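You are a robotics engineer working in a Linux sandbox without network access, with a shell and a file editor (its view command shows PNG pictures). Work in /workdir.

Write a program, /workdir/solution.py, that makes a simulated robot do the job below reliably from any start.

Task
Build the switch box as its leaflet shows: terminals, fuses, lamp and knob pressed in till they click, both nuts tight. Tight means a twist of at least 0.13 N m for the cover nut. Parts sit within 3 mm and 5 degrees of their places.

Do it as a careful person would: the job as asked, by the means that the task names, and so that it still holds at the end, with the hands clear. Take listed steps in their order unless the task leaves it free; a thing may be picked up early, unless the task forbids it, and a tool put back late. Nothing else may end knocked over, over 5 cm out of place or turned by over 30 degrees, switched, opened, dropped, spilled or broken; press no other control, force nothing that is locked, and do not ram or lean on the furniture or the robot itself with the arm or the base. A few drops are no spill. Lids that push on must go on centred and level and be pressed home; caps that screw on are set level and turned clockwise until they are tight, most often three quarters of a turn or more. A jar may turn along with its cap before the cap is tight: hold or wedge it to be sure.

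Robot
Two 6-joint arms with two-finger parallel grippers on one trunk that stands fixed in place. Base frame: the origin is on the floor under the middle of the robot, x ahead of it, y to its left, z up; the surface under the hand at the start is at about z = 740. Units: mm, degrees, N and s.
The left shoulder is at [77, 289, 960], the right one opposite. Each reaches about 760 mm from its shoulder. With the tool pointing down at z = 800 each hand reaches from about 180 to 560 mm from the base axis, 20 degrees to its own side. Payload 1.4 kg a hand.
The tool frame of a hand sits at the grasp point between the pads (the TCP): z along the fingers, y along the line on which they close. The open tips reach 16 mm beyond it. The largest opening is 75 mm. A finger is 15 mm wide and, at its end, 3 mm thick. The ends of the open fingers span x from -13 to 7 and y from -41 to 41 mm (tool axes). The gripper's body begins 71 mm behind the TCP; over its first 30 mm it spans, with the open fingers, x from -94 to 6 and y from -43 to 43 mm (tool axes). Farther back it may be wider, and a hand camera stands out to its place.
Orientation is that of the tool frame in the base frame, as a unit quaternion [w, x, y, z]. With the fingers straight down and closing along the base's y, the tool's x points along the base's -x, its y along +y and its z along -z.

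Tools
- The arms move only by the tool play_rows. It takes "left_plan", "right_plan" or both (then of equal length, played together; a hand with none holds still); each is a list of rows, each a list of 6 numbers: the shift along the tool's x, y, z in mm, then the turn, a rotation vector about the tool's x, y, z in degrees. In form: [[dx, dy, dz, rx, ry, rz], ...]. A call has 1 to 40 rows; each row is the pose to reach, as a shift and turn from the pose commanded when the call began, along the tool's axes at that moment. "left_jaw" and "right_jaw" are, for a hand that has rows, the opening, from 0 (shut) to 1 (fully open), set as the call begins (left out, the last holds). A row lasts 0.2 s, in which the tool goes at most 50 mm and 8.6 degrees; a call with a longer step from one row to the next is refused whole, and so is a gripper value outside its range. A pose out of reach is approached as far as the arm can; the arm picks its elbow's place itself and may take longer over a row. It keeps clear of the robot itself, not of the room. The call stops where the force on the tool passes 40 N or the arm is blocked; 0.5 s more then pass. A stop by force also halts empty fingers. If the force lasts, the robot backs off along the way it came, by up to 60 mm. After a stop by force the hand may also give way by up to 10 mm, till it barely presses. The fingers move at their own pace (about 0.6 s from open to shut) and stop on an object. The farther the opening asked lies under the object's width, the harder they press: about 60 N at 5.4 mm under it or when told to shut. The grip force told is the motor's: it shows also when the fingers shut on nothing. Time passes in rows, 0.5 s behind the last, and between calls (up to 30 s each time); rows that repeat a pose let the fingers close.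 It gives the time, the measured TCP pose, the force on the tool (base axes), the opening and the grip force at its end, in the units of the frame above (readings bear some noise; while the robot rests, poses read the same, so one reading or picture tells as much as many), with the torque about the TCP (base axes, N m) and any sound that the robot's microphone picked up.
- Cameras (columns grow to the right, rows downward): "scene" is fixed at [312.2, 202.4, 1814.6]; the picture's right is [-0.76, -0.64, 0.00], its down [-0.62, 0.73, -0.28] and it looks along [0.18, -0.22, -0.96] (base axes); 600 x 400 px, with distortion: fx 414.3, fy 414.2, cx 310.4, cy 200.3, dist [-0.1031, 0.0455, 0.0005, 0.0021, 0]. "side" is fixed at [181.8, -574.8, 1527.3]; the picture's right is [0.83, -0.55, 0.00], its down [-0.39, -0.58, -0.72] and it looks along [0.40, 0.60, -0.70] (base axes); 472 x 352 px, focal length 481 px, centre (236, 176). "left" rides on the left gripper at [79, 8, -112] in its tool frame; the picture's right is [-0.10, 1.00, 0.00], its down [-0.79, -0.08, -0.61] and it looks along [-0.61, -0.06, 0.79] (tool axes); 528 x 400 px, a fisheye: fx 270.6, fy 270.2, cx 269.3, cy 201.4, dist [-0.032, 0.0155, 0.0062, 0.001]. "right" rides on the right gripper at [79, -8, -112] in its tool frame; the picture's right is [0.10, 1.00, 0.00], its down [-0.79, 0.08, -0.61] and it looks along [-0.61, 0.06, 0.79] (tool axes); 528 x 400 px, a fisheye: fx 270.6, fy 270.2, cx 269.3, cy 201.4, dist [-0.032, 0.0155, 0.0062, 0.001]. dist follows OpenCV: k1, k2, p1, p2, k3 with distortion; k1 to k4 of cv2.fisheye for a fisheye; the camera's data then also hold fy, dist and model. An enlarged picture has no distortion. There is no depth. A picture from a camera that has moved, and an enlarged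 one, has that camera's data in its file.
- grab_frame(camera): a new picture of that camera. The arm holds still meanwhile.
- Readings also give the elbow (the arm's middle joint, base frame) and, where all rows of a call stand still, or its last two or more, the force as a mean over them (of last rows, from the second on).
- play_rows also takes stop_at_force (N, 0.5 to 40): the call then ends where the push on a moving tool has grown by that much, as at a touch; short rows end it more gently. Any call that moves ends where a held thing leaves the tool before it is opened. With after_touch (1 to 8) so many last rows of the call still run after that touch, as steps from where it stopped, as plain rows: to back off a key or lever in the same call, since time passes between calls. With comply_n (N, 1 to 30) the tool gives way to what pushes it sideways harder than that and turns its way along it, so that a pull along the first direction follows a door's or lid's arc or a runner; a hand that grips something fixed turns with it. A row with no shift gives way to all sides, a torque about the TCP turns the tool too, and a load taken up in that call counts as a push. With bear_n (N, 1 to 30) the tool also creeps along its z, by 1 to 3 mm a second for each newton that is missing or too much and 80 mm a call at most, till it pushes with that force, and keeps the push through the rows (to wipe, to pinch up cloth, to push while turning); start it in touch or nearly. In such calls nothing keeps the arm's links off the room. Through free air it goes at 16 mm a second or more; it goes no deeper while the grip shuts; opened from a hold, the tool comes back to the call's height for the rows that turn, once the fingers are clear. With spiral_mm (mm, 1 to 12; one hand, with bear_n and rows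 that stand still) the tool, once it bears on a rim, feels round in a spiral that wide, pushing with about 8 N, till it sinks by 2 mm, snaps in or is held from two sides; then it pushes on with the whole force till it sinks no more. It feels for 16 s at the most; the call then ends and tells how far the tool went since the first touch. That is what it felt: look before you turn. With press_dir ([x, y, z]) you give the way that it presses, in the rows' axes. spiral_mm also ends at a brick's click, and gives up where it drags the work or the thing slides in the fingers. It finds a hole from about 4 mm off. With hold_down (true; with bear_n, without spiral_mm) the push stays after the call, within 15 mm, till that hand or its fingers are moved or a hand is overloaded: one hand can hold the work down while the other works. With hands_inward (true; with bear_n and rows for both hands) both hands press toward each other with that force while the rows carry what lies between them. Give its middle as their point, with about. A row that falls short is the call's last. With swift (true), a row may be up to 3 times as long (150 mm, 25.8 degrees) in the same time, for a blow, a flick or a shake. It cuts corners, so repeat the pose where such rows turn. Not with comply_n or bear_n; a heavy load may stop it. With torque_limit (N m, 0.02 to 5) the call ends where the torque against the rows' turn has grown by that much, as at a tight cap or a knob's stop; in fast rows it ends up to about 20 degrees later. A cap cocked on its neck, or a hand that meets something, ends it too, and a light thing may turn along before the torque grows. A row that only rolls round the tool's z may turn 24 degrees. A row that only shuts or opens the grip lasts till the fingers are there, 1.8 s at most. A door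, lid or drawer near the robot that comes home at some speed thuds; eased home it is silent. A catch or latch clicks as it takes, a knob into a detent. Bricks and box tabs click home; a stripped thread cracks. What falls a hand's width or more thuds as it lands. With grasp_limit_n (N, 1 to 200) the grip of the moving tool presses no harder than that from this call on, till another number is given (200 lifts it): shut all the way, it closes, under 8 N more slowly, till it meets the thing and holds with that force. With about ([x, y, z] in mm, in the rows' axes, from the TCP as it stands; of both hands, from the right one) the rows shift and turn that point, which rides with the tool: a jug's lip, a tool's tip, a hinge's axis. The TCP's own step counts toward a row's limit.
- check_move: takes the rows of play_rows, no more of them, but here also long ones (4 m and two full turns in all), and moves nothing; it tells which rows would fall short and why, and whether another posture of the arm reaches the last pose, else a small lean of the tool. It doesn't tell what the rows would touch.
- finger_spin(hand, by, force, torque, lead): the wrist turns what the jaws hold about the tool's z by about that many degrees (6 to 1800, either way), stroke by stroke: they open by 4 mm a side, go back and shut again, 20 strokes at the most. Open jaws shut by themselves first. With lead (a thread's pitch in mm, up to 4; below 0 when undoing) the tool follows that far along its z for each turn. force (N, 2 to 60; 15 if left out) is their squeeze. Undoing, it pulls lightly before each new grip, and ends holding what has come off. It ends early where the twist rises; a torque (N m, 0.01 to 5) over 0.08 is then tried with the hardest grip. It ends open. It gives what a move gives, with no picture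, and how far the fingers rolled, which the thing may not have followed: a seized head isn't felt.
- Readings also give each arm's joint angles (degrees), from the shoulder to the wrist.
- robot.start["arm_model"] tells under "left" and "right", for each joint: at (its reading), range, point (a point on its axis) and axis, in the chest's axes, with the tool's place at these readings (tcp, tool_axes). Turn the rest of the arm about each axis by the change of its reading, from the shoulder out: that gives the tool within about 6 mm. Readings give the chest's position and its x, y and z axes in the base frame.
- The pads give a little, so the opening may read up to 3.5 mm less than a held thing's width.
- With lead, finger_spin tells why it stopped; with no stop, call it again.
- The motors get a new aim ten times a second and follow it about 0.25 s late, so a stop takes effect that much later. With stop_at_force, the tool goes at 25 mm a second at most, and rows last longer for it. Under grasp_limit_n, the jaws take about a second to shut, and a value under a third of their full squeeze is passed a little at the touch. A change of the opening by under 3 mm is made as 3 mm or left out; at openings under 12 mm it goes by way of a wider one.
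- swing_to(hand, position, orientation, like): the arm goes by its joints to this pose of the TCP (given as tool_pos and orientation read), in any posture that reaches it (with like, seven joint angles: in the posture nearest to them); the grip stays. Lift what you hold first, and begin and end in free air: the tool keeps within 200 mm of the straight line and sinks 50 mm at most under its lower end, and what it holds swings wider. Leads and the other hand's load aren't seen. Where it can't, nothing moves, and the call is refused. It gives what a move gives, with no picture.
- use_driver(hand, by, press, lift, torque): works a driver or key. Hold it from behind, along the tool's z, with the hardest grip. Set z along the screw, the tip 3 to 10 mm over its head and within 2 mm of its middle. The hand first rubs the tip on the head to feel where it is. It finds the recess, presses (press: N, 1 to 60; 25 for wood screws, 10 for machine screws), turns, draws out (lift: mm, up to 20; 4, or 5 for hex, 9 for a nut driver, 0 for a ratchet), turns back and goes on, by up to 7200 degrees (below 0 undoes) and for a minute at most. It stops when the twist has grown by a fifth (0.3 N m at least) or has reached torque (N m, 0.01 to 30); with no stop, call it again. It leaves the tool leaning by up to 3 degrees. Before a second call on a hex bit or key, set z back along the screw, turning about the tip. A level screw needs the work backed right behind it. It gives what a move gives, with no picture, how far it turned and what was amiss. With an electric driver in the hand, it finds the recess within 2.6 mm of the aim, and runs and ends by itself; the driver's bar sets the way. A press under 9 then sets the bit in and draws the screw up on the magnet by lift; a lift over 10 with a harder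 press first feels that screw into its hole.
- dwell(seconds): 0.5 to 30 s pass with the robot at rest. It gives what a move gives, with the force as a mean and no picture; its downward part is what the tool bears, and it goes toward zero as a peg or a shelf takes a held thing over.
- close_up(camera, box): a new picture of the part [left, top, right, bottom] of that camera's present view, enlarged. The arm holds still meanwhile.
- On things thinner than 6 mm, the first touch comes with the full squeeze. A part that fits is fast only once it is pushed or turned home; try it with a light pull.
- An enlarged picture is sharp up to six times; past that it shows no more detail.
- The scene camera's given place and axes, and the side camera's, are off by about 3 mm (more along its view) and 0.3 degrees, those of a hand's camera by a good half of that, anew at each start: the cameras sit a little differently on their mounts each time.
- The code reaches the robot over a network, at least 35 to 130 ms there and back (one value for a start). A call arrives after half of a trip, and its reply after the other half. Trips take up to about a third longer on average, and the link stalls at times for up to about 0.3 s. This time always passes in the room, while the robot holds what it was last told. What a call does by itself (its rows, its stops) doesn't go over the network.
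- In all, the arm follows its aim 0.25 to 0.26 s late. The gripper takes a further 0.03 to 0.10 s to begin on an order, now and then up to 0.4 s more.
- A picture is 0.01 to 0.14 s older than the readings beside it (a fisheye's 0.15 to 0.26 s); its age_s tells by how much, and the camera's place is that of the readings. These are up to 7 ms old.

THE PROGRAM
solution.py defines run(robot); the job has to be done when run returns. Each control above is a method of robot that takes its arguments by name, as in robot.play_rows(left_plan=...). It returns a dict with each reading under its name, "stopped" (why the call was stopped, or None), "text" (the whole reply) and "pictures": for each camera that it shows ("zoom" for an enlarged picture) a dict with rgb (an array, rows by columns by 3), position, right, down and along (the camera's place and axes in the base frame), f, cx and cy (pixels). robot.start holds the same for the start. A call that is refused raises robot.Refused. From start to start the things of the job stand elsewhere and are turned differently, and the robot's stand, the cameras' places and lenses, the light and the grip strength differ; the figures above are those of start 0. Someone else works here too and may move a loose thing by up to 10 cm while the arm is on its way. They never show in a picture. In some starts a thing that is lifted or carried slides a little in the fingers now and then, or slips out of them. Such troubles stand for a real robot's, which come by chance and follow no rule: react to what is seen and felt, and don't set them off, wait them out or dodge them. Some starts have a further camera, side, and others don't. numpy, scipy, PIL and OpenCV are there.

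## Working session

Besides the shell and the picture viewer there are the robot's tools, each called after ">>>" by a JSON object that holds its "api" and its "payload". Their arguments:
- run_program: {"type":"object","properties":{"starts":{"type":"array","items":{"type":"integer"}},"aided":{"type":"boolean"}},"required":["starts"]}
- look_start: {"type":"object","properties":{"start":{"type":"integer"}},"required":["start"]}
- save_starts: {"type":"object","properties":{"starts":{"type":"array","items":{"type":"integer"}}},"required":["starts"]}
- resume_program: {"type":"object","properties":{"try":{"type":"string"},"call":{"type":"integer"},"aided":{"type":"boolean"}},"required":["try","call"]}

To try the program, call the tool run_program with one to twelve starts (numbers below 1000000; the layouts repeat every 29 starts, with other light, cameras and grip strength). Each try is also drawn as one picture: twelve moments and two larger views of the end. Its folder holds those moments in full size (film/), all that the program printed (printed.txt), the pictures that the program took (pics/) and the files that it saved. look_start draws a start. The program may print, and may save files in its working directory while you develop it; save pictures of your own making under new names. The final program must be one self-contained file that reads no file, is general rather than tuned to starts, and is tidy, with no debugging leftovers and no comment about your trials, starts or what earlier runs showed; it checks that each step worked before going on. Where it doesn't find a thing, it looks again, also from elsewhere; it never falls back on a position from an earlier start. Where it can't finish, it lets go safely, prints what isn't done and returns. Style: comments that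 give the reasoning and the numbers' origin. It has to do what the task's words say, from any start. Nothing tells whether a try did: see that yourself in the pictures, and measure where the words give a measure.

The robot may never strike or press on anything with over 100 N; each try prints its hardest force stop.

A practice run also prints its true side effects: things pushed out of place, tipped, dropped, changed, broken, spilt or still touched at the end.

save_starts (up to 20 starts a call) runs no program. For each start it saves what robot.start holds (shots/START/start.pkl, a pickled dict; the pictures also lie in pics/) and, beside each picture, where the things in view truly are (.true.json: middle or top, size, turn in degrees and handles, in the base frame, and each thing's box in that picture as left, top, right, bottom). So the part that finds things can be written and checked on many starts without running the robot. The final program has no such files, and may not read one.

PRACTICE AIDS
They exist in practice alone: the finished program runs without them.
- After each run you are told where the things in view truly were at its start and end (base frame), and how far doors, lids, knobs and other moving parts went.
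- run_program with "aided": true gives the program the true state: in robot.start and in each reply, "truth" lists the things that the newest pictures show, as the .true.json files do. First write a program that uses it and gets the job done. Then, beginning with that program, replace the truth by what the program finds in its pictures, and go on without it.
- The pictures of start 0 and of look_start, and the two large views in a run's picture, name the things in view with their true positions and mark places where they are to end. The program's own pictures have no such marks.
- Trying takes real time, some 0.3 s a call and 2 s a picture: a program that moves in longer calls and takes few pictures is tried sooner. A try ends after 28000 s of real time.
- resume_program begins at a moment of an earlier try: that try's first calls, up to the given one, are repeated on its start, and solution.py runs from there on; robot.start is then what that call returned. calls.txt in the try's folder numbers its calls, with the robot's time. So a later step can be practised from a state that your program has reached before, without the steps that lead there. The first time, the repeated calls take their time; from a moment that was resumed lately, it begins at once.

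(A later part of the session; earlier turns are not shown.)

```bash
cd /workdir && sed -n 1,260p lib/hands.py
```

```text
from finding import *

# ----------------------------------------------------------------------------------------------------
# What the hands do
# ----------------------------------------------------------------------------------------------------

PARKED = np.array([50, -15, 98, 80, 0, 0.0])     # the left arm's joints beside the board, out of the cameras' way
PADS = (TIP - 5) * Z                            # about where the pads hold a part
LIGHT_GRIP, HARDEST_GRIP = 15, 200              # limits in N; the fingers slip on a nut at about 0.006 N m for each N
CLICK_FORCES = (8, 14, 20, 26, 31)              # N; for more, the aim would have to lead by more than the robot allows
PITCH, NUT_ROOM = 1.0, 9.0                      # an M6 thread; how much the fingers open to go back
TIGHTENING = 0.2                                # N m: half as much again as the task asks


class Mishap(Exception):
    """A step did not go as meant; the bench has to be looked at anew."""


def pointing(p, yaw=0.0, lean=0.0):
    """A tool pose: fingers down, then leaning away from the robot and turned about the vertical."""
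    return frame(rot(Z * yaw) @ rot(-Y * lean) @ DOWN, p)


class Hand:
    """An arm at the bench, and the part that it holds."""

    def __init__(self, arm, bench):
        self.arm, self.bench, self.parked = arm, bench, PARKED * [SIDE[arm.hand], 1, 1, 1, 1, 1]
        # The part, its pose in the tool's frame, its width, and the tool's pose when it took the part.
        self.part, self.grip, self.width, self.taken_at = None, None, 0, None

    # Going about

    def clearance(self, T, opening):
        gaps = self.bench.gripper_clearance(T, [opening], self.part)
        if self.part:
            gaps += self.bench.clearance(apply(T @ self.grip, self.part.kind.shape.skin), self.part)
        return min(gaps)

    def travel(self, q, opening=None):
        """Goes to the joints q through free air, the shoulder raising the arm on the way as far as is needed."""
        arm = self.arm
        if not arm.aim_known:
            arm.swing(arm.q)
        wide = max(arm.opening, opening or 0)
        enough = min(20, *(self.clearance(arm.tool(end), wide) - 1 for end in (arm.q, q)))
        for bump in (0, 3, 6, 10, 15, 22, 30):
            n = int(max((np.abs(q - arm.q) / [3.5, 3.5, 3.5, 5, 5, 6]).max(), bump / 1.5)) + 2
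            share = (1 - np.cos(np.pi * np.arange(1, n + 1) / n)) / 2
            path = arm.q + np.outer(share, q - arm.q) - np.outer(np.sin(np.pi * share) ** 0.6 * bump, np.eye(6)[1])
            path[-1] = q
            if all(self.clearance(arm.tool(step), wide) > enough for step in path):
                break
        arm.follow(path, opening)

    def park(self):
        if np.abs(self.arm.q - self.parked).max() > 8:
            self.travel(self.parked)

    # Looking

    def look(self, points, but=None, margin=0):
        """A picture of these points in which the hand's load and all things but one count as screens."""
        view = self.arm.look(points, margin)
        view.screens += [(part.kind.shape, part.T, 1.0) for part in self.bench.parts
                         if part is not but and part is not self.part and part.T is not None
                         and view.inside(view.project(part.T[:3, 3]), -150 - 10 * part.kind.radius)]
        if self.part and self.part is not but:
            view.screens.append((self.part.kind.shape, self.arm.tool() @ self.grip, 2.5))
        return view

    def sight(self, spot):
        """Learns where the tool and the box truly are from what shows of the box round a spot."""
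        arm = self.arm
        shape, T = self.bench.landmark()
        eye, points = arm.camera()[:3, 3], apply(T, shape.points)
        # A cover in the hand hides all but the box's near wall, so that has to show from end to end.
        for cone, doubt in ((48, 0), (60, 3)) if self.part is self.bench.cover else ((30, 0), (42, 3)):
            view = self.look(np.vstack([points[angle(points - eye, spot - eye) < cone], spot]), margin=50)
            view.screens = [screen for screen in view.screens if screen[0] is not shape]
            view.screens += [] if shape is BOX else [(BOX, self.bench.box, 0.5)]
            seen = arm.learn(view, shape, T, play=self.bench.doubt + doubt)
            if seen is not None:
                self.bench.move_box(T, seen)
                trace('box', untwist(inv(self.bench.board) @ self.bench.box))
                return
        raise Mishap('the %s hand does not find the box' % arm.hand)

    def viewpoints(self, spot, distances):
        """The joints at which the camera sees a spot past the open fingers, from one of these distances."""
        arm, poses = self.arm, []
        for yaw, lean, far in itertools.product(range(-120, 121, 20), range(-10, 51, 10), distances):
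            T = pointing((0, 0, 0), yaw, lean)
            T = shift(spot - apply(T @ arm.mount, unit((0, -0.3, 1)) * far)) @ T
            if joint_room(ik(arm.hand, T)) > 4 and T[2, 3] > BOARD_TOP + 115 and T[0, 3] < spot[0] + 40:
                poses.append(T)
        return np.reshape([arm.joints(T) for T in poses], (-1, 6))

    def calibrate(self):
        """Learns the arm's errors from its own fingers and from views of the box in very different postures."""
        arm, joints = self.arm, self.viewpoints(apply(self.bench.box, 30 * Z), (230, 280))
        apart, found = 1000 - np.abs(joints[:, 3:] - [40, 0, 0]).sum(axis=1), 0
        for _ in range(9):
            q = joints[apart.argmax()]
            apart = np.minimum(apart, norm((joints - q) * [2, 2, 1, 1, 1.5, 0.5]))
            self.travel(q, FULL_OPENING)
            if not found:
                view = arm.look(apply(arm.tool(), [(0, y, z) for y in (-55, 55) for z in (-15, 20)]))
                view.screens = []
                arm.learn(view, gripper_shape(arm.opening), np.eye(4), on_hand=True)
            view = self.look(apply(self.bench.box, BOX.corners), margin=0 if found else 150)
            found += arm.learn(view, BOX, self.bench.box) is not None
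            if found == 5:
                return True
        return found > 1

    def overhead(self, spot, distances):
        """The joints from which the camera sees a spot from as straight above as the arm can get."""
        return min(self.viewpoints(spot, distances), default=self.arm.q,
                   key=lambda q: angle(self.arm.camera(q)[:3, 3] - spot, Z) + 0.1 * abs(q[5]))

    def look_over(self, spot, radius):
        """A picture of all that is round a spot."""
        self.travel(self.overhead(spot, (300, 340)), FULL_OPENING)
        return self.look(spot + np.array([rot(Z * a) @ X * radius for a in range(0, 360, 45)]))

    def refit(self, part, starts, deviations):
        """The fit to a new picture of a part that should lie near one of these poses, the first by preference."""
        shape, fits = part.kind.shape, []
        view = self.look(apply(starts[0], shape.corners), part, 30)
        view.screens += [(BOX, self.bench.box, 0.5), (FIXTURES, self.bench.board, 0.3)]
        scale = view.f / norm((view.T - starts[0])[:3, 3])
        for T in starts:
            spread = level_spread(T, *deviations)
            tries = [T] + search(view, shape, T, 2.5 * max(deviations[:2]) * scale, (-8, 0, 8), 3)
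            fits += [Fit([view], shape, start, spread, prior=T) for start in tries]
            for fit in fits[-len(tries):]:
                fit.worth = fit.evidence(view, 1.6 * scale) * (1 if T is starts[0] else 0.85) - 0.15 * fit.strain
        fit = max(fits, key=lambda fit: fit.worth)
        trace('refit', part.name, fit.count, fit.found, fit.strain, fit.T[:3, 3], (fit.T - starts[0])[:3, 3], rvec(fit.T @ inv(starts[0])), np.array([f.worth for f in fits]), view=view, items=[(shape, fit.T)])
        return fit

    def holding(self):
        """Whether the fingers stand as they should on the part. The pads give by about 1 mm."""
        return abs(self.arm.opening + 1 - self.width) < 3

    def check_grip(self):
        """Measures how the part sits in the fingers. The pads square it; it can shift only in their plane."""
        arm, shape = self.arm, self.part.kind.shape
        if not self.holding():
            raise Mishap('the %s is not in the fingers' % self.part.name)
        view = self.look(apply(arm.tool() @ self.grip, shape.corners), self.part, 40)
        view.screens.append((BOX, self.bench.box, 0.5))
        spread = spread_in(inv(self.grip) @ shift(PADS), (3, 0.5, 3, 1, 6, 1))

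        def best(swings, reach):
            priors = [arm.tool() @ turn(Y * swing, PADS) @ self.grip for swing in swings]
            fits = [Fit([view], shape, start, spread, prior=T) for T in priors for start in [T] + search(view, shape, T, reach, count=2)]
            return max(fits, key=lambda fit: fit.found - 0.005 * fit.strain)
        fit = best((0,), 30)
        if fit.found < 0.55:
            # Among many poses a wrong one may fit passably, so a big slide has to fit much better.
            slid = best(range(-30, 31, 10), 90)
            fit = slid if slid.found > max(0.55, fit.found + 0.12) else fit
        trace('grip', self.part.name, arm.opening, fit.count, fit.found, fit.strain, untwist(shift(-PADS) @ inv(arm.tool()) @ fit.T @ inv(self.grip) @ shift(PADS)), view=view, items=[(shape, fit.T)])
        if fit.found < 0.35:
            raise Mishap('the %s does not sit in the fingers as it should' % self.part.name)
        self.grip = inv(arm.tool()) @ fit.T

    # Taking and leaving

    def reachable(self, T, opening, part, leeway):
        """Whether the tool can be at T to hold the part. Its clearance has a margin, which `leeway` takes back."""
        ground, fixed, _ = self.bench.gripper_clearance(T, [opening], part)
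        return joint_room(self.arm.joints(T)) > 0 and min(ground, fixed) > -leeway

    def pick(self, part, move):
        """Takes a part. Returns False, with its pose put right, if it does not lie as the move needs it."""
        arm, kind = self.arm, part.kind
        opening = min(move.width + move.room, FULL_OPENING)
        self.travel(arm.joints(shift(Z * LIFT) @ move.start @ move.grasp), opening)
        # From above, a small part looks much the same when it is turned over, end for end.
        flipped = [] if kind is COVER else [move.lies @ turn(180 * X)]
        fit = self.refit(part, [move.lies] + flipped, (4, 1.5, 0.7 if angle(kind.up(move.lies), Z) < 1 else 4, 6))
        if fit.found < 0.42:
            self.bench.ghosts.append((kind, move.lies[:3, 3]))
            raise Mishap('the %s is not where it was' % part.name)
        part.T = kind.nearest_twin(fit.T, move.lies)
        change = untwist(inv(move.lies) @ part.T)
        if norm(change[:3]) > 9 or norm(change[3:]) > 12:
            return False
        T = part.T @ inv(move.lies) @ move.start @ move.grasp
        above = shift(Z * (apply(part.T, kind.shape.corners)[:, 2].max() - apply(T, TIP * Z)[2] + 7)) @ T
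        arm.go(above)
        arm.settle(above, TIP * Z, (min(1.5, move.room / 6), 4, 2, 2), 3)
        arm.go(T, 25)
        arm.settle(T, TIP * Z, (2, 2, 2.5, 2.5), 2)
        miss = arm.miss(T, TIP * Z)
        trace('at grasp', miss)
        if norm(miss[:3]) > 6:
            raise Mishap('the fingers meet something at the %s' % part.name)
        # The pads centre and square the part; what the tool misses in their plane stays.
        off = untwist(shift(-PADS) @ inv(arm.tool()) @ T @ shift(PADS)) * [1, 0, 1, 0, 1, 0]
        self.grip, self.width = shift(PADS) @ twist(off) @ shift(-PADS) @ inv(move.grasp), move.width
        arm.jaws(0, grasp_limit_n=HARDEST_GRIP)
        trace('shut', arm.opening, arm.squeeze)
        if not self.holding():
            arm.jaws(opening)
            raise Mishap('the fingers miss the %s' % part.name)
        self.part, self.taken_at, part.T = part, T, None
        arm.load = kind.weight, self.grip[:3, 3]
        self.rise()
        return True

    def rise(self):
        self.arm.go(shift(Z * LIFT) @ self.arm.tool(), 50)

    def relax(self):
        self.arm.ramp(self.arm.slack_aim(), int(np.abs(self.arm.aim - self.arm.q).max() / 5) + 1)

    def release(self):
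        """Takes the strain off the arm, opens the fingers as far as there is room and draws them straight up."""
        arm, part = self.arm, self.part
        arm.load = 0, None
        self.relax()
        roomy = (room for room in RELEASE_ROOM if min(self.bench.gripper_clearance(arm.tool(), [self.width + room], part)) > 1)
        arm.jaws(self.width + next(roomy, RELEASE_ROOM[-1]), grasp_limit_n=HARDEST_GRIP)
        self.part = None
        self.rise()

    def placing(self, end, tilts):
        """The tool's pose for putting the part, as it is held now, at `end`, with the first tilt that leaves room."""
        corners = self.part.kind.shape.corners
        for leeway, tilt in itertools.product((1, 3.5), tilts):
            T = end @ inv(self.grip) @ turn(Y * tilt, self.grip[:3, 3])
            T = shift(Z * (apply(end, corners)[:, 2].min() - apply(T @ self.grip, corners)[:, 2].min())) @ T
            if self.reachable(T, self.width, self.part, leeway):
                return T
        raise Mishap('the %s has slid too far in the fingers' % self.part.name)

    def carry(self, end, tilts=(0,)):
        """Carries the part to above the pose `end` and checks how it is held. Returns the tool's pose at `end`."""
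        T = self.placing(end, tilts)
        for _ in range(2):
            self.travel(self.arm.joints(shift(Z * LIFT) @ T))
            self.check_grip()
            before, T = T, self.placing(end, tilts)
            if norm(rvec(inv(before) @ T)) < 8:
                break
        return T

    def lay(self, move):
        """Lays the part down to take it anew. On the board it may land a little tilted, and then falls flat."""
        arm, part = self.arm, self.part
        T = self.carry(move.end, (0,) if move.nested else (0, 4, -4, 8, -8, 12, -12))
        foot = apply(inv(T), move.end[:3, 3] - Z * 10)
        if move.nested:
            arm.learn(self.look(apply(move.end, 2 * part.kind.shape.corners)), FIXTURES, self.bench.board, play=0.7)
        above = arm.raised(T, foot, 5) if not move.nested else shift(Z * 14) @ T
        arm.go(above)
```

```bash
cd /workdir && sed -n 260,500p lib/hands.py
```

```text
        arm.go(above)
        arm.settle(above, foot, (1.2, 3, 2, 2) if move.nested else (5, 3, 2, 5), 3)
        if move.nested:
            arm.go(shift(-Z * 2) @ T, 20)
        else:
            arm.play(arm.lowering(2.5 - arm.miss(T, foot)[2], foot))
        miss = arm.miss(T, foot)
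        trace('laid', miss, arm.force)
        self.release()
        part.T = shift(-miss[:3] * [1, 1, 0]) @ move.end

    def put_back(self):
        """Sets the part down where it was taken, however it sits in the fingers now."""
        points = apply(self.taken_at @ self.grip, self.part.kind.shape.skin)
        T = shift(Z * max(0, (self.bench.floor(points, self.part) - points[:, 2]).max() - 1)) @ self.taken_at
        self.travel(self.arm.joints(shift(Z * LIFT) @ T))
        self.arm.go(T, 30)
        self.release()

    def withdraw(self):
        """Leaves off whatever was going on, with the fingers empty, and parks."""
        arm = self.arm
        if self.part and (self.part.seated or arm.opening < 5):
            self.release()
        elif self.clearance(arm.tool(), arm.opening) < 20:
            self.relax()
            self.rise()
        if self.part:
            self.put_back()
        self.park()

    # Seating

    def land(self, seat, end, aside):
        """Lines the part up over `end` (box's frame), a little aside, and lowers it past the first touch.

        Returns the tool's pose when the part is home and the part's foot in the tool's frame, or None if the arm
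        would not stand where it should."""
        arm, bench = self.arm, self.bench

        def poised():
            foot = apply(self.grip, self.part.kind.foot)
            return arm.raised(bench.box @ shift(aside + Z * seat.entry) @ end @ inv(self.grip), foot, seat.gap), foot
        for _ in range(3):
            self.sight((bench.box @ end)[:3, 3])
            if norm(arm.miss(*poised())[:3]) < 6:
                break
            arm.go(poised()[0])
        self.check_grip()
        above, foot = poised()
        if norm(arm.miss(above, foot)[3:]) > 8 or arm.settle(above, foot, seat.within, 7) > 2.5:
            return None
        arm.play(arm.lowering(seat.gap + 7 - arm.miss(above, foot)[2], foot))
        bench.doubt = 2.0
        trace('landed', aside, arm.miss(bench.box @ end @ inv(self.grip), foot), arm.force, arm.q)
        return bench.box @ shift(aside) @ end @ inv(self.grip), foot

    def press(self, home, point, force, height=0.0):
        """Presses down toward a height over the pose `home`. Returns the height that a point of the tool gets to."""
        self.arm.ramp(self.arm.pressing(shift(Z * height) @ home, point, force), 3)
        trace('press', force, self.arm.miss(home, point), self.arm.force, self.arm.sounds)
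        return FLEX * force - self.arm.miss(home, point)[2]

    def enter(self, seat, end):
        """Gets the part started on its seat, trying a little to each side in turn, and slides it as far as it goes."""
        arm, landing = self.arm, None
        asides = [m * mm * axis for mm in (0.6, 1.2) for axis in seat.tight for m in (0, -1, 1)]
        for aside in asides[:9]:
            if not landing:
                self.carry(self.bench.box @ end)
            arm.sounds.clear()
            landing = self.land(seat, end, aside)
            if landing:
                home, foot = landing
                height = -arm.miss(home, foot)[2]
                # A chamfer may need a push to guide the part in.
                for force in (2, 7) if seat.fastening == 'click' else (2,):
                    if height > seat.entry - 1.8:
                        height = self.press(home, foot, force, seat.entry - 2)
                if height < seat.entry - 1.8 and norm(arm.miss(home, foot)[:2]) < 5:
                    if height > seat.loose + 3:
                        arm.go(shift(Z * seat.loose) @ home, 25)
                        trace('slid', arm.miss(home, foot), arm.force)
                    return home, foot
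                self.relax()
                arm.go(arm.raised(shift(Z * seat.entry) @ home, foot, seat.gap), 25)
            else:
                self.rise()
        raise Mishap('the %s does not go in' % self.part.name)

    def press_home(self, seat, home, point):
        """Presses a part home. Returns whether it is fast: has clicked, if it is to."""
        if seat.fastening != 'click':
            self.press(home, point, 5)
            return seat.fastening == 'push'
        for force in CLICK_FORCES:
            self.press(home, point, force)
            if any('snap' in sound for sound in self.arm.sounds):
                return True
        return False

    def insert(self, seat, move):
        """Puts the part on its seat and leaves it there. Returns whether it is fast."""
        part, end = self.part, inv(self.bench.box) @ move.end
        if seat.fastening == 'thread':
            end = seat.T @ turn(Z * np.mean(self.stroke_ends(seat, move)))
        home, foot = self.enter(seat, end)
        part.T, part.seated = self.bench.box @ end, True
        move.end = part.T
        fast = self.press_home(seat, home, foot)
        self.release()
        return fast

    def inspect(self, part, seat, move):
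        """Looks how a seated part stands, from where the hand seated it or else from above. Returns its height."""
        q = self.arm.joints(shift(Z * LIFT) @ frame(move.end[:3, :3], part.T[:3, 3]) @ move.grasp)
        for q in (q, self.overhead(part.T[:3, 3], (200, 240))):
            if np.abs(q - self.arm.q).max() > 12:
                self.travel(q)
            part.seated = part.kind is not COVER        # the cover is not to be checked against itself
            try:
                self.sight(part.T[:3, 3])
            finally:
                part.seated = True
            home = part.kind.nearest_twin(self.bench.box @ seat.T, part.T)
            # One picture can't tell a height from a shift toward the camera; but the seat leaves little room to shift.
            fit = self.refit(part, [shift(Z * share * seat.entry) @ home for share in (0, 0.5)], (0.3, 3, 0.7, 1.5))
            off = untwist(inv(home) @ fit.T)
            trace('INSPECT', part.name, off, fit.found)
            if fit.found > 0.35 and norm(off[:2]) < 3:
                # The cover's holes have some play on the studs, about as much as a picture errs.
                part.T = home @ twist(off * [0.5, 0.5, 0, 0, 0, 0.5 * (not part.kind.round)])
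                return off[2]
        part.seated = False
        raise Mishap('the %s is not on its seat' % part.name)

    def push(self, part, seat, move, height):
        """Presses a part home with the tips of the shut fingers. Returns whether it is fast."""
        arm = self.arm
        R = (move.end @ move.grasp)[:3, :3]
        point = np.array([0.5 - 6 * np.clip(10 * R[2, 0], -1, 1), 0, TIP])      # the tips' lower corner
        home = frame(R, apply(part.T, part.kind.crown) - R @ point)
        above = arm.raised(shift(Z * max(height, 0)) @ home, point, 5)
        arm.jaws(0)
        arm.go(above)
        arm.settle(above, point, (1.2, 3, 3, 5), 4)
        arm.sounds.clear()
        arm.play(arm.lowering(9 - arm.miss(above, point)[2], point))
        self.bench.doubt = 2.0
        fast = self.press_home(seat, home, point)
        self.relax()
        arm.go(shift(Z * LIFT) @ move.end @ move.grasp, 50)
        return fast

    # Screwing

    def stroke_ends(self, seat, move):
        """The nut's yaws between which the arm can follow it, held by the move's grasp, and keep clear."""
        T = self.bench.box @ seat.T
        start, span = (value[0] for value in strokes(self.arm, T, move.grasp[None]))
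        ends = []
        for sense in (1, -1):
            yaws = start - span / 2 + sense * np.arange(0, min(span / 2 - 3, 81), 8)
            clear = itertools.takewhile(lambda yaw: self.reachable(T @ turn(Z * yaw) @ move.grasp, move.width + NUT_ROOM, move.part, 1.5), yaws)
            ends.append([yaws[0], *clear][-1])
        return ends

    def screw(self, nut, seat, move, height):
        """Turns a nut down that stands `height` mm over its seat, and tightens it. Returns whether it is tight.

        It is run down by a grip so light that the fingers slip on it before the box would turn along."""
        arm, bench = self.arm, self.bench
        first, last = self.stroke_ends(seat, move)
        foot, opening, bias = apply(inv(move.grasp), NUT.foot), move.width + NUT_ROOM, np.zeros(3)
        if first - last < 30:
            raise Mishap('there is no room to turn the nut')

        def pose(yaw, offset=(0, 0, 0)):
            return shift(offset) @ bench.box @ shift(Z * (max(height, 0) + 0.5)) @ seat.T @ turn(Z * yaw) @ move.grasp

        def sweep(start, end, step, offset=np.zeros(3)):
            share = np.linspace(0, 1, int(abs(end - start) / step) + 3)[1:]
            share = share / 2 + (1 - np.cos(np.pi * share)) / 4
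            return [arm.joints(pose(start + (end - start) * s, offset * s)) for s in share]
        height = min(height - 0.5, seat.loose)
        self.travel(arm.joints(shift(Z * LIFT) @ pose(first)), opening)
        self.sight(nut.T[:3, 3])
        arm.go(pose(first, Z * 14))
        arm.settle(pose(first, Z * 14), foot, (1.5, 4, 2, 5), 3)
        arm.go(pose(first), 25)
        for count in itertools.count(1):
            if norm(arm.miss(pose(first), foot)[:3]) > 3:
                arm.settle(pose(first), foot, (2, 2, 3, 8), 3)
            bench.doubt = 2.0
            if height > 0:
                arm.load = -5, foot
                arm.follow([arm.q] * 4 + sweep(first, last, 12), 0, rests=2, swift=True, grasp_limit_n=LIGHT_GRIP)
                trace('stroke', count, height, arm.miss(pose(last), foot), arm.torque, arm.force, arm.opening, arm.squeeze)
                # Fingers that slip round the nut also slide down it.
                height = min(height, 0 if height < 2 and arm.miss(pose(last), foot)[2] > 6 else np.inf)
            elif self.tighten(nut, move, first - last):
                return True
            held, arm.load = self.holding(), (0, None)
            height -= PITCH * (first - last) / 360
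            # The quick way back ends a little off, and always alike.
            arm.follow([arm.q] * 2 + sweep(last, first, 16, bias), opening, swift=True)
            bias = np.clip(bias + 0.4 * arm.miss(pose(first), foot)[:3], -5, 5)
            trace('back', arm.miss(pose(first), foot), bias)
            if not held:
                raise Mishap('the fingers miss the nut')
            if height < -1:
                self.rise()
                return False
            if count % 5 == 0 or height <= 0:
                self.sight(nut.T[:3, 3])

    def tighten(self, nut, move, span):
        """One slow stroke with the hardest grip, pressing so that the box stays. Lets go if the nut gets tight."""
        arm, foot = self.arm, apply(inv(move.grasp), NUT.foot)
        arm.jaws(0, grasp_limit_n=HARDEST_GRIP)
        self.part, self.grip, start = nut, inv(move.grasp), arm.tool()
        arm.load = -12, foot
        arm.follow([arm.q], rests=1)
        try:
            arm.follow([arm.joints(turn(-Z * degrees, apply(start, foot)) @ start) for degrees in np.arange(4, span, 4)],
                       torque_limit=TIGHTENING)
        except Blocked as stop:
            trace('tighten stop', stop, arm.torque, arm.force, arm.squeeze, arm.miss(start, foot), arm.sounds)
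            if not self.holding():
                raise
            self.release()
            return True
        trace('tighten free', arm.torque, arm.force, arm.squeeze, arm.miss(start, foot), arm.sounds)
        self.part = None
        return False
```

```bash
cd /workdir && cat lib/job.py lib/finding.py
```

```text
from hands import *

# ----------------------------------------------------------------------------------------------------
# The job
# ----------------------------------------------------------------------------------------------------


def leaflet():
    """The parts with their seats, in the leaflet's order. The heights follow from the shapes."""
    steps = [(Part(name + ' terminal', TERMINAL, tone), Seat((RAIL_X, y, 18.6), 'click', 8.2, 3, (Y,)))
             for name, tone, y in zip(('green', 'blue', 'grey'), ('green', 'blue', 'pale'), SLOTS)]
    steps += [(Part('fuse carrier', FUSE, 'pale'), Seat((RAIL_X, y, 22.4), 'click', 9.3, 8.6)) for y in HOLDERS]
    steps += [(Part('cable grommet', GROMMET, 'dark'), Seat((NOTCH_X, y, 29.3), 'push', 21.3, 0, (X,), (0.45, 2.5, 1.2, 1.5), 7))
              for y in (NOTCH_Y, -NOTCH_Y)]
    steps += [(Part('cover panel', COVER, 'pale'), Seat((0, 0, COVER_TOP), 'push', 16, 0, within=(0.6, 2.5, 0.8, 0.35), gap=4.5))]
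    steps += [(Part('cover nut', NUT, 'brass'), Seat((0, y, 51.9), 'thread', 13.4, 6.1, within=(0.6, 3, 1.2, 3), gap=4.5))
              for y in STUDS]
    steps += [(Part('fluted knob', KNOB, 'dark'), Seat((*SHAFT, 53.7), 'click', 9.3, 3, within=(0.6, 2.5, 1.2, 3))),
              (Part('pilot lamp', LAMP, 'red'), Seat((*LAMP_HOLE, 44.8), 'click', 15.8, 3, within=(0.6, 2.5, 1.2, 3)))]
    return steps


def patch(x0, x1, y0, y1):
    """A grid of points on the board's level."""
    return np.array(list(itertools.product(np.linspace(x0, x1, 30), np.linspace(y0, y1, 50), [BOARD_TOP])))


class Job:
    def __init__(self, robot):
        self.robot, self.steps = robot, leaflet()
        self.bench = Bench([part for part, _ in self.steps])
        self.hands = {arm: Hand(arm, self.bench) for arm in (Arm(robot, side) for side in SIDE)}
        self.troubles = Mishap, Blocked, robot.Refused
        self.correction = np.eye(4)         # of the scene camera's place

    # Finding

    def overview(self):
        """An enlarged scene picture of the board and a margin round it."""
        (x, y), (dx, dy) = self.bench.board[:2, 3], BOARD_HALF + 75
        view = scene_view(self.robot, patch(x - dx, x + dx - 30, y - dy, y + dy), 5.5, 2.0)
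        view.T = self.correction @ view.T
        return view

    def glances(self):
        """Views of the room in the arms' reach: from the scene camera, then from the hands."""
        for _ in range(2):
            yield scene_view(self.robot, patch(330, 720, -300, 330), 2.5, 1.0)
        for arm in self.hands:
            arm.swing(ik(arm.hand, pointing((400, 60 * SIDE[arm.hand], BOARD_TOP + 250), lean=10)))
            view = arm.look(patch(400, 640, -230, 270))
            arm.swing(self.hands[arm].parked)
            yield view

    def find_board(self):
        """Finds the box and the board round it. The board's height corrects the scene camera's."""
        bench = self.bench
        for glance in self.glances():
            fit = locate(glance, BOX, shift((520, 20, BOARD_TOP)), 160)
            if fit.found > 0.45:
                bench.board = bench.box = fit.T
                view = self.overview()
                board = locate(view, GROUND, fit.T, 20, 8).T
                self.correction = shift(Z * (BOARD_TOP - board[2, 3]))
                bench.board, bench.box, view.T = self.correction @ board, self.correction @ board, self.correction @ view.T
                return view
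        raise Mishap('the box is not to be seen')

    def missing(self):
        return [part for part in self.bench.parts if part.T is None]

    def find_missing(self, view, spot, ghosts=()):
        """Looks for the missing parts in a view; for the cover, round a spot, on its rest or on the board."""
        bench = self.bench
        if bench.cover.T is None:
            fit = max((locate(view, COVER.shape, frame(bench.board[:3, :3], (*spot[:2], BOARD_TOP + z + COVER_TOP - RIM)), 120)
                       for z in (NEST_TOP, 0)), key=lambda fit: fit.found)
            bench.cover.T = fit.T if fit.found > 0.45 else None
        Finder(view, bench, [part for part in self.missing() if part is not bench.cover]).find(ghosts)
        trace('SURVEY missing', [p.name for p in self.missing()], view=view, items=[(p.kind.shape, p.T) for p in bench.parts if p.T is not None] + [(BOX, bench.box)])

    def survey(self, view=None):
        """Finds the box and all loose parts anew with the scene camera. Both arms have to be parked."""
        bench, view = self.bench, view or self.overview()
        shape, T = bench.landmark()
        fit = locate(view, shape, T, 120)
        trace('survey box', fit.found, untwist(inv(T) @ fit.T))
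        if fit.found < 0.45:
            raise Mishap('the box is not to be seen')
        bench.move_box(T, fit.T)
        for part in bench.parts:
            part.T = part.T if part.seated else None
        self.find_missing(view, apply(bench.board, (*COVER_REST, 0)), bench.ghosts)

    def seek(self):
        """Looks for what is still missing with the hands' cameras: where it seemed to be, then all over the board."""
        bench = self.bench
        grid = [(x, y, 0) for y in (-290, -100, 100, 290) for x in (-110, 70)]
        for spot in [spot for _, spot in bench.ghosts[::-1][:2]] + list(apply(bench.board, grid)):
            if self.missing():
                self.find_missing(self.use(list(self.hands)[int(spot[1] < 0)]).look_over(spot, 125), spot)

    # Working

    def use(self, arm):
        """The hand of an arm, once the other one is out of its way."""
        for other, hand in self.hands.items():
            if other is not arm:
                hand.park()
        return self.hands[arm]

    def plan(self, name, seat, failed):
        """The moves that bring a loose part of this name to a seat, the nearest one if it can be taken."""
        parts = [part for part in self.bench.parts if part.name == name and not part.seated and part.T is not None]
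        parts.sort(key=lambda part: norm((self.bench.box @ seat.T - part.T)[:3, 3]))
        for bold, part in itertools.product((False, True), parts):
            moves = Planner(self.bench, list(self.hands), part, bold).plan(seat, failed)
            if moves:
                trace('PLAN', name, [__import__('devtools').describe(move, self.bench.box) for move in moves])
                return moves
        raise Mishap('no %s is %s' % (name, 'in reach' if parts else 'to be seen'))

    def install(self, name, seat):
        """Brings a part to a seat, makes it fast and sees that it is home. Goes on from wherever a mishap leaves it."""
        move, fast, failed, troubled = None, False, [], False
        self.bench.ghosts.clear()
        for _ in range(10):
            try:
                if troubled:
                    for hand in self.hands.values():
                        hand.withdraw()
                    self.survey()
                    self.seek()
                    troubled = False
                if not (move and move.part.seated):
                    for move in self.plan(name, seat, failed):
                        hand = self.use(move.arm)
                        if not hand.pick(move.part, move):
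                            break
                        if not move.last:
                            hand.lay(move)
                    if not hand.part:
                        continue
                    fast = hand.insert(seat, move)
                if self.finish(seat, move, fast):
                    return True
            except self.troubles as trouble:
                print('%s: %s' % (name, trouble))
                trace('TROUBLE', name, trouble)
                troubled = True
                failed += [(move.arm, move.index)] if move else []
        return False

    def finish(self, seat, move, fast):
        """Works on a seated part till it is fast and a picture shows it home."""
        hand, part = self.use(move.arm), move.part
        for attempt in range(5):
            height = hand.inspect(part, seat, move)
            # A click may have gone unheard; a part that is home after two hard pushes more is taken as fast.
            part.done = height < (2 if fast else 0.7) and (fast or attempt > 1 and seat.fastening == 'click')
            if part.done:
                return True
            if seat.fastening == 'thread':
                fast = hand.screw(part, seat, move, height)
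            else:
                fast |= hand.push(part, seat, move, height)
        return False

    def prepare(self):
        for arm, hand in self.hands.items():
            arm.swing(hand.parked)
        self.survey(self.find_board())
        for hand in self.hands.values():
            if not self.use(hand.arm).calibrate():
                raise Mishap('the %s hand does not find the box' % hand.arm.hand)
        self.seek()

    def do(self):
        self.prepare()
        for part, seat in self.steps:
            checkpoint(self, part.name)
            if not self.install(part.name, seat):
                return


def run(robot):
    job = Job(robot)
    try:
        job.do()
    except job.troubles as trouble:
        print(trouble)
    for hand in job.hands.values():
        try:
            hand.withdraw()
        except job.troubles as trouble:
            print(trouble)
    undone = [part.name for part in job.bench.parts if not part.done]
    print('Not done: ' + ', '.join(undone) if undone else 'The switch box is built.')
from things import *

# ----------------------------------------------------------------------------------------------------
# Finding the things
# ----------------------------------------------------------------------------------------------------

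# Colours are taken as logarithms against the board's, which takes out the light. Hues: red and blue over green.
# A shaded face is lit by the wood round it, so each hue is taken as the way from two thirds of it to the whole.
HUES = {'wood': (0, 0), 'plain': (-0.19, 0.18), 'blue': (-0.54, 0.61), 'green': (-0.73, -0.34),
        'brass': (-0.02, -0.45), 'red': (1.08, -0.07)}
TABLE_COLOUR = np.array([0.25, 0.27, 0.18])
# Plain things differ in their level of green: black is -0.3 (0.1 where it gleams), a grey terminal 0.4, a fuse 0.77.
BLACK_BELOW, DARK_BELOW, PALE_ABOVE, FUSE_ABOVE = -0.55, 0.22, -0.15, 0.58


def outlines(view, shape, T, tone=None):
    """The outlines of a shape's solids in a view; with a tone, of those that have it (pale, if not painted)."""
    return [cv2.convexHull(view.project(apply(T, hull)).astype(np.float32))[:, 0]
            for k, hull in enumerate(shape.hulls) if tone in (None, shape.tones.get(k, 'pale'))]


def fill(image, polygons, value, rim=0):
    for polygon in polygons:
        polygon = np.int32(np.clip(polygon, -1e4, 1e4) * 16)
        cv2.fillConvexPoly(image, polygon, value, shift=4)
        if rim:
            cv2.polylines(image, [polygon], True, value, 2 * rim, shift=4)
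    return image


def on_level(view, uv, z):
    """The point at the height z that shows at a pixel."""
    ray = view.rays(uv)[0]
    return view.T[:3, 3] + ray * (z - view.T[2, 3]) / min(ray[2], -0.01)


def along_sight(view, T, z):
    """T, shifted along the line of sight till its origin is at the height z."""
    return frame(T[:3, :3], on_level(view, view.project(T[:3, 3]), z))


def level_spread(T, aside, up, tilt, yaw):
    """The covariance of the pose T from its deviations in the room's axes."""
    return spread_in(frame(T[:3, :3].T), (aside, aside, up, tilt, tilt, yaw))


def locate(view, shape, T, reach, rise=0.05):
    """The best fit of a large thing that stands level, within `reach` mm of T and turned any way."""
    pixels, best = reach * view.f / norm(T[:3, 3] - view.T[:3, 3]), None
    for yaw in sorted(range(-87, 91, 3), key=abs):
        for S in search(view, shape, T @ turn(Z * yaw), pixels, count=2):
            start = along_sight(view, frame(T[:3, :3] @ rot(Z * yaw), S[:3, 3]), T[2, 3])
            fit = Fit([view], shape, start, (8, 8, rise, 0.02, 0.02, 3), (12, 8, 6, 4, 2.5, 1.5, 1.2))
            best = fit if best is None or fit.found * fit.count > best.found * best.count else best
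        if best.found > 0.6:
            break
    return best


class Finder:
    """Finds loose parts in one view: by colour, then by outline in every way that they may lie, then by edges."""

    def __init__(self, view, bench, parts):
        self.view, self.bench, self.parts, self.sightings = view, bench, list(parts), {}
        view.screens += [(BOX, bench.box, 0.5), (FIXTURES, bench.board, -1.0)]
        log = np.log(cv2.GaussianBlur(view.rgb.astype(np.float32), (0, 0), 1.2) + 10)
        uv = view.grid(30)
        ground = np.array([on_level(view, p, bench.board[2, 3]) for p in uv])
        off_board = (np.abs(apply(inv(bench.board), ground)[:, :2]) > BOARD_HALF).any(axis=1)
        wood = log[uv[:, 1].astype(int), uv[:, 0].astype(int)] - np.outer(off_board, TABLE_COLOUR)
        log -= np.median(wood[view.unscreened(ground) | (np.arange(len(uv)) == 0)], axis=0).astype(np.float32)
        self.level = log[..., 1]
        far = np.array([np.minimum(*((log[..., 0] - self.level - share * red) ** 2
                                     + (log[..., 2] - self.level - share * blue) ** 2 for share in (0.67, 1)))
                        for red, blue in HUES.values()])
        like = np.exp((far.min(axis=0) - far) / 0.008)
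        like = dict(zip(HUES, like / like.sum(axis=0)))
        # The board's sheen is half plain, so the less plain a pixel is, the darker it has to be to count as dark.
        plain = np.minimum((log[..., 2] - log[..., 0]) / np.ptp(HUES['plain']), 1)
        like['dark'] = np.maximum(like['plain'] * (self.level < DARK_BELOW - 0.8 * (1 - plain)), self.level < BLACK_BELOW)
        like['pale'] = like['plain'] * np.clip(0.5 + 2 * (self.level - PALE_ABOVE), 0.3, 1)
        # A pixel votes for a tone (1) or against it (-1); where a known thing has that tone, it says nothing.
        self.votes = {tone: (2 * share - 1) * view.rgb.any(axis=2) for tone, share in like.items()}
        for shape, T, _ in view.screens:
            if shape is not FIXTURES:
                self.strike_out(shape, T)
        for part in bench.parts:
            if part.T is not None and part not in parts:
                self.strike_out(part.kind.shape, part.T)

    def strike_out(self, shape, T):
        """Small parts may still be found on the box and the cover, where those have another tone."""
        if (apply(inv(self.view.T) @ T, shape.corners)[:, 2] > 1).any():
            for tone, votes in self.votes.items():
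                fill(votes, outlines(self.view, shape, T, tone if shape in (BOX, COVER.shape) else None), 0, rim=3)

    def find(self, ghosts=()):
        """Gives the parts their poses, the surest first, but none where it has proved a ghost."""
        while self.parts:
            blobs = {tone: self.blobs(tone) for tone in {part.tone for part in self.parts}}
            options = [(*self.sighting(part, blob), part) for part in self.parts for blob in blobs[part.tone]]
            options = [(worth, score, T, part) for worth, score, T, part in options if score > 0.45
                       and not any(kind is part.kind and norm(T[:3, 3] - spot) < 8 for kind, spot in ghosts)]
            if not options:
                break
            worth, score, T, part = max(options, key=lambda option: 0.5 * option[0] + option[1])
            trace('found', part.name, worth, score, np.r_[T[:3, 3], T[2, :3]], np.sort([o[1] for o in options if o[3] is part])[-3:])
            part.T = T
            self.strike_out(part.kind.shape, T)
            self.parts.remove(part)

    def blobs(self, tone):
        """Boxes round the patches of a tone: left, top, width, height and their area."""
        mask = cv2.morphologyEx(np.uint8(self.votes[tone] > 0.2), cv2.MORPH_OPEN, np.ones((7, 7)))
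        return [tuple(blob) for blob in cv2.connectedComponentsWithStats(mask)[2][1:] if blob[4] > 150]

    def sighting(self, part, blob):
        """The pose in which the part explains a blob best: how much speaks for it, how well (0 to 1) it fits, the pose."""
        key = part.kind, part.tone, blob
        if key not in self.sightings:
            self.sightings[key] = max(self.candidates(part, blob), key=lambda option: option[0], default=(0, 0, None))
        return self.sightings[key]

    def ways(self, part, spot):
        """Groups of like poses that a part may have at a spot, with a toll for an unlikely lie, and if they lean."""
        kind, board = part.kind, self.bench.board
        local = apply(inv(board), spot)
        leans = [np.eye(4)] + [turn(np.cross(Z, board[:3, k]) * np.sign(local[k]) * degrees)
                               for k in (0, 1) for degrees in (17, 33) if abs(abs(local[k]) - BOARD_HALF[k] - 5) < 22]
        for (k, lie), lean in itertools.product(enumerate(kind.lies), leans):
            yaws = np.arange(0, 360 // (len(kind.twins) if abs(lie[2, 2]) > 0.9 else 1), 15)
            for some in np.split(yaws, 4 if len(yaws) == 24 else 1):
                yield 0.02 * k, lean is not leans[0], [shift(spot) @ lean @ turn(Z * yaw) @ lie for yaw in some]
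        for T in self.bench.stands(kind):
            if norm((T[:3, 3] - spot)[:2] / [2, 1]) < 15:
                yield -0.15, False, [T @ turn(Z * yaw) for yaw in (-8, 0, 8)]

    def rested(self, part, T):
        """T, shifted along the line of sight till the part rests on what is under it. A slight tilt is dropped."""
        up = part.kind.up(T)
        level = angle(up, Z) < 6
        if level:
            T = frame(rot(np.degrees(np.cross(up, Z))) @ T[:3, :3], T[:3, 3])
        for _ in range(3):
            skin = apply(T, part.kind.shape.skin)
            floor = self.bench.floor(T[None, :3, 3] if level else skin, part)
            T = along_sight(self.view, T, T[2, 3] + np.percentile(floor - skin[:, 2], 100 if level else 97))
        return T

    def unpropped(self, part, T):
        """Whether a part is tilted without bearing on two levels. It may still lean on a neighbour, but seldom does."""
        skin = apply(T, part.kind.shape.skin)
        floor = self.bench.floor(skin, part)
        return angle(part.kind.up(T), Z) > 3 and np.ptp(floor[skin[:, 2] - floor < (skin[:, 2] - floor).min() + 4.5]) < 5

    def candidates(self, part, blob):
        view, shape = self.view, part.kind.shape
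        middle, z = np.add(blob[:2], np.divide(blob[2:4], 2)), self.bench.board[2, 3]
        z = self.bench.floor(on_level(view, middle, z + 10)[None], part)[0]
        spot = on_level(view, middle, z + 10) - 10 * Z
        scale = view.f / max(apply(inv(view.T), spot)[2], 1)       # pixels a mm; the outlines are matched at one a mm
        area = blob[4] / scale ** 2
        if not 60 < area < 3500:
            return
        radius = int(1.3 * part.kind.radius) + 4
        size = (np.divide(blob[2:4], scale) + 2 * radius).astype(int)
        corner = middle - size * scale / 2

        def cut(image):
            warp = np.c_[np.eye(2) * scale, corner]
            return cv2.warpAffine(cv2.blur(image, (round(scale),) * 2), warp, size.tolist(), flags=cv2.WARP_INVERSE_MAP | 1)

        def outline(T, origin, extent):
            return fill(np.zeros(extent[::-1], np.float32), [(p - origin) / scale for p in outlines(view, shape, T)], 1)

        def match(T):
            template = outline(T, view.project(T[:3, 3]) - radius * scale, (2 * radius,) * 2)
            _, gain, _, at = cv2.minMaxLoc(cv2.matchTemplate(votes, template, cv2.TM_CCORR))
            return gain, frame(T[:3, :3], on_level(view, corner + np.add(at, radius) * scale, T[2, 3]))
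        votes = np.max([cut(self.votes[tone]) for tone in {part.tone, *shape.tones.values()}], axis=0)
        matches = [(*max(map(match, poses), key=lambda m: m[0]), toll, leans) for toll, leans, poses in self.ways(part, spot)]
        matches.sort(key=lambda m: -m[0] * (1 - 2 * m[2]))
        matches = matches[:10] + [(gain, T, toll, True) for gain, T, toll, leans in matches[:2] if toll >= 0 and not leans]
        blurs = np.array([2, 1.3, 0.8, 0.6]) * scale ** 0.8 + 0.4
        for gain, T, toll, leans in matches:
            if gain > max(0.7 * matches[0][0], 0.4 * min(area, 400)):
                tilt = 9 if leans else 0.1
                T = self.rested(part, Fit([view], shape, T, level_spread(T, 3, 0.5, tilt, 10), blurs).T)
                fit = Fit([view], shape, T, level_spread(T, 1, 0.1, 0.1, 3), blurs[-2:])
                inside = outline(fit.T, corner, size) > 0
                filled = votes[inside].sum() / max(inside.sum(), min(area, 1.3 * inside.sum()), 1)
                score = fit.found * (0.5 + 0.5 * filled) + 0.15 * filled
                if part.tone == 'pale' and inside.any():
                    light = np.percentile(cut(self.level)[inside], 70)
                    score -= np.clip((FUSE_ABOVE - light) * (1 if part.kind is FUSE else -1), 0, 0.15)
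                worth = fit.evidence(view, 1.6 * scale) / (4 * part.kind.radius) + 0.5 * filled - toll
                worth -= 0.15 * self.unpropped(part, fit.T)
                trace('  cand', part.name, fit.T[:3, 3], fit.T[2, :3], gain, toll, self.unpropped(part, fit.T), fit.found, filled, score, worth)
                yield worth, score, fit.T
```

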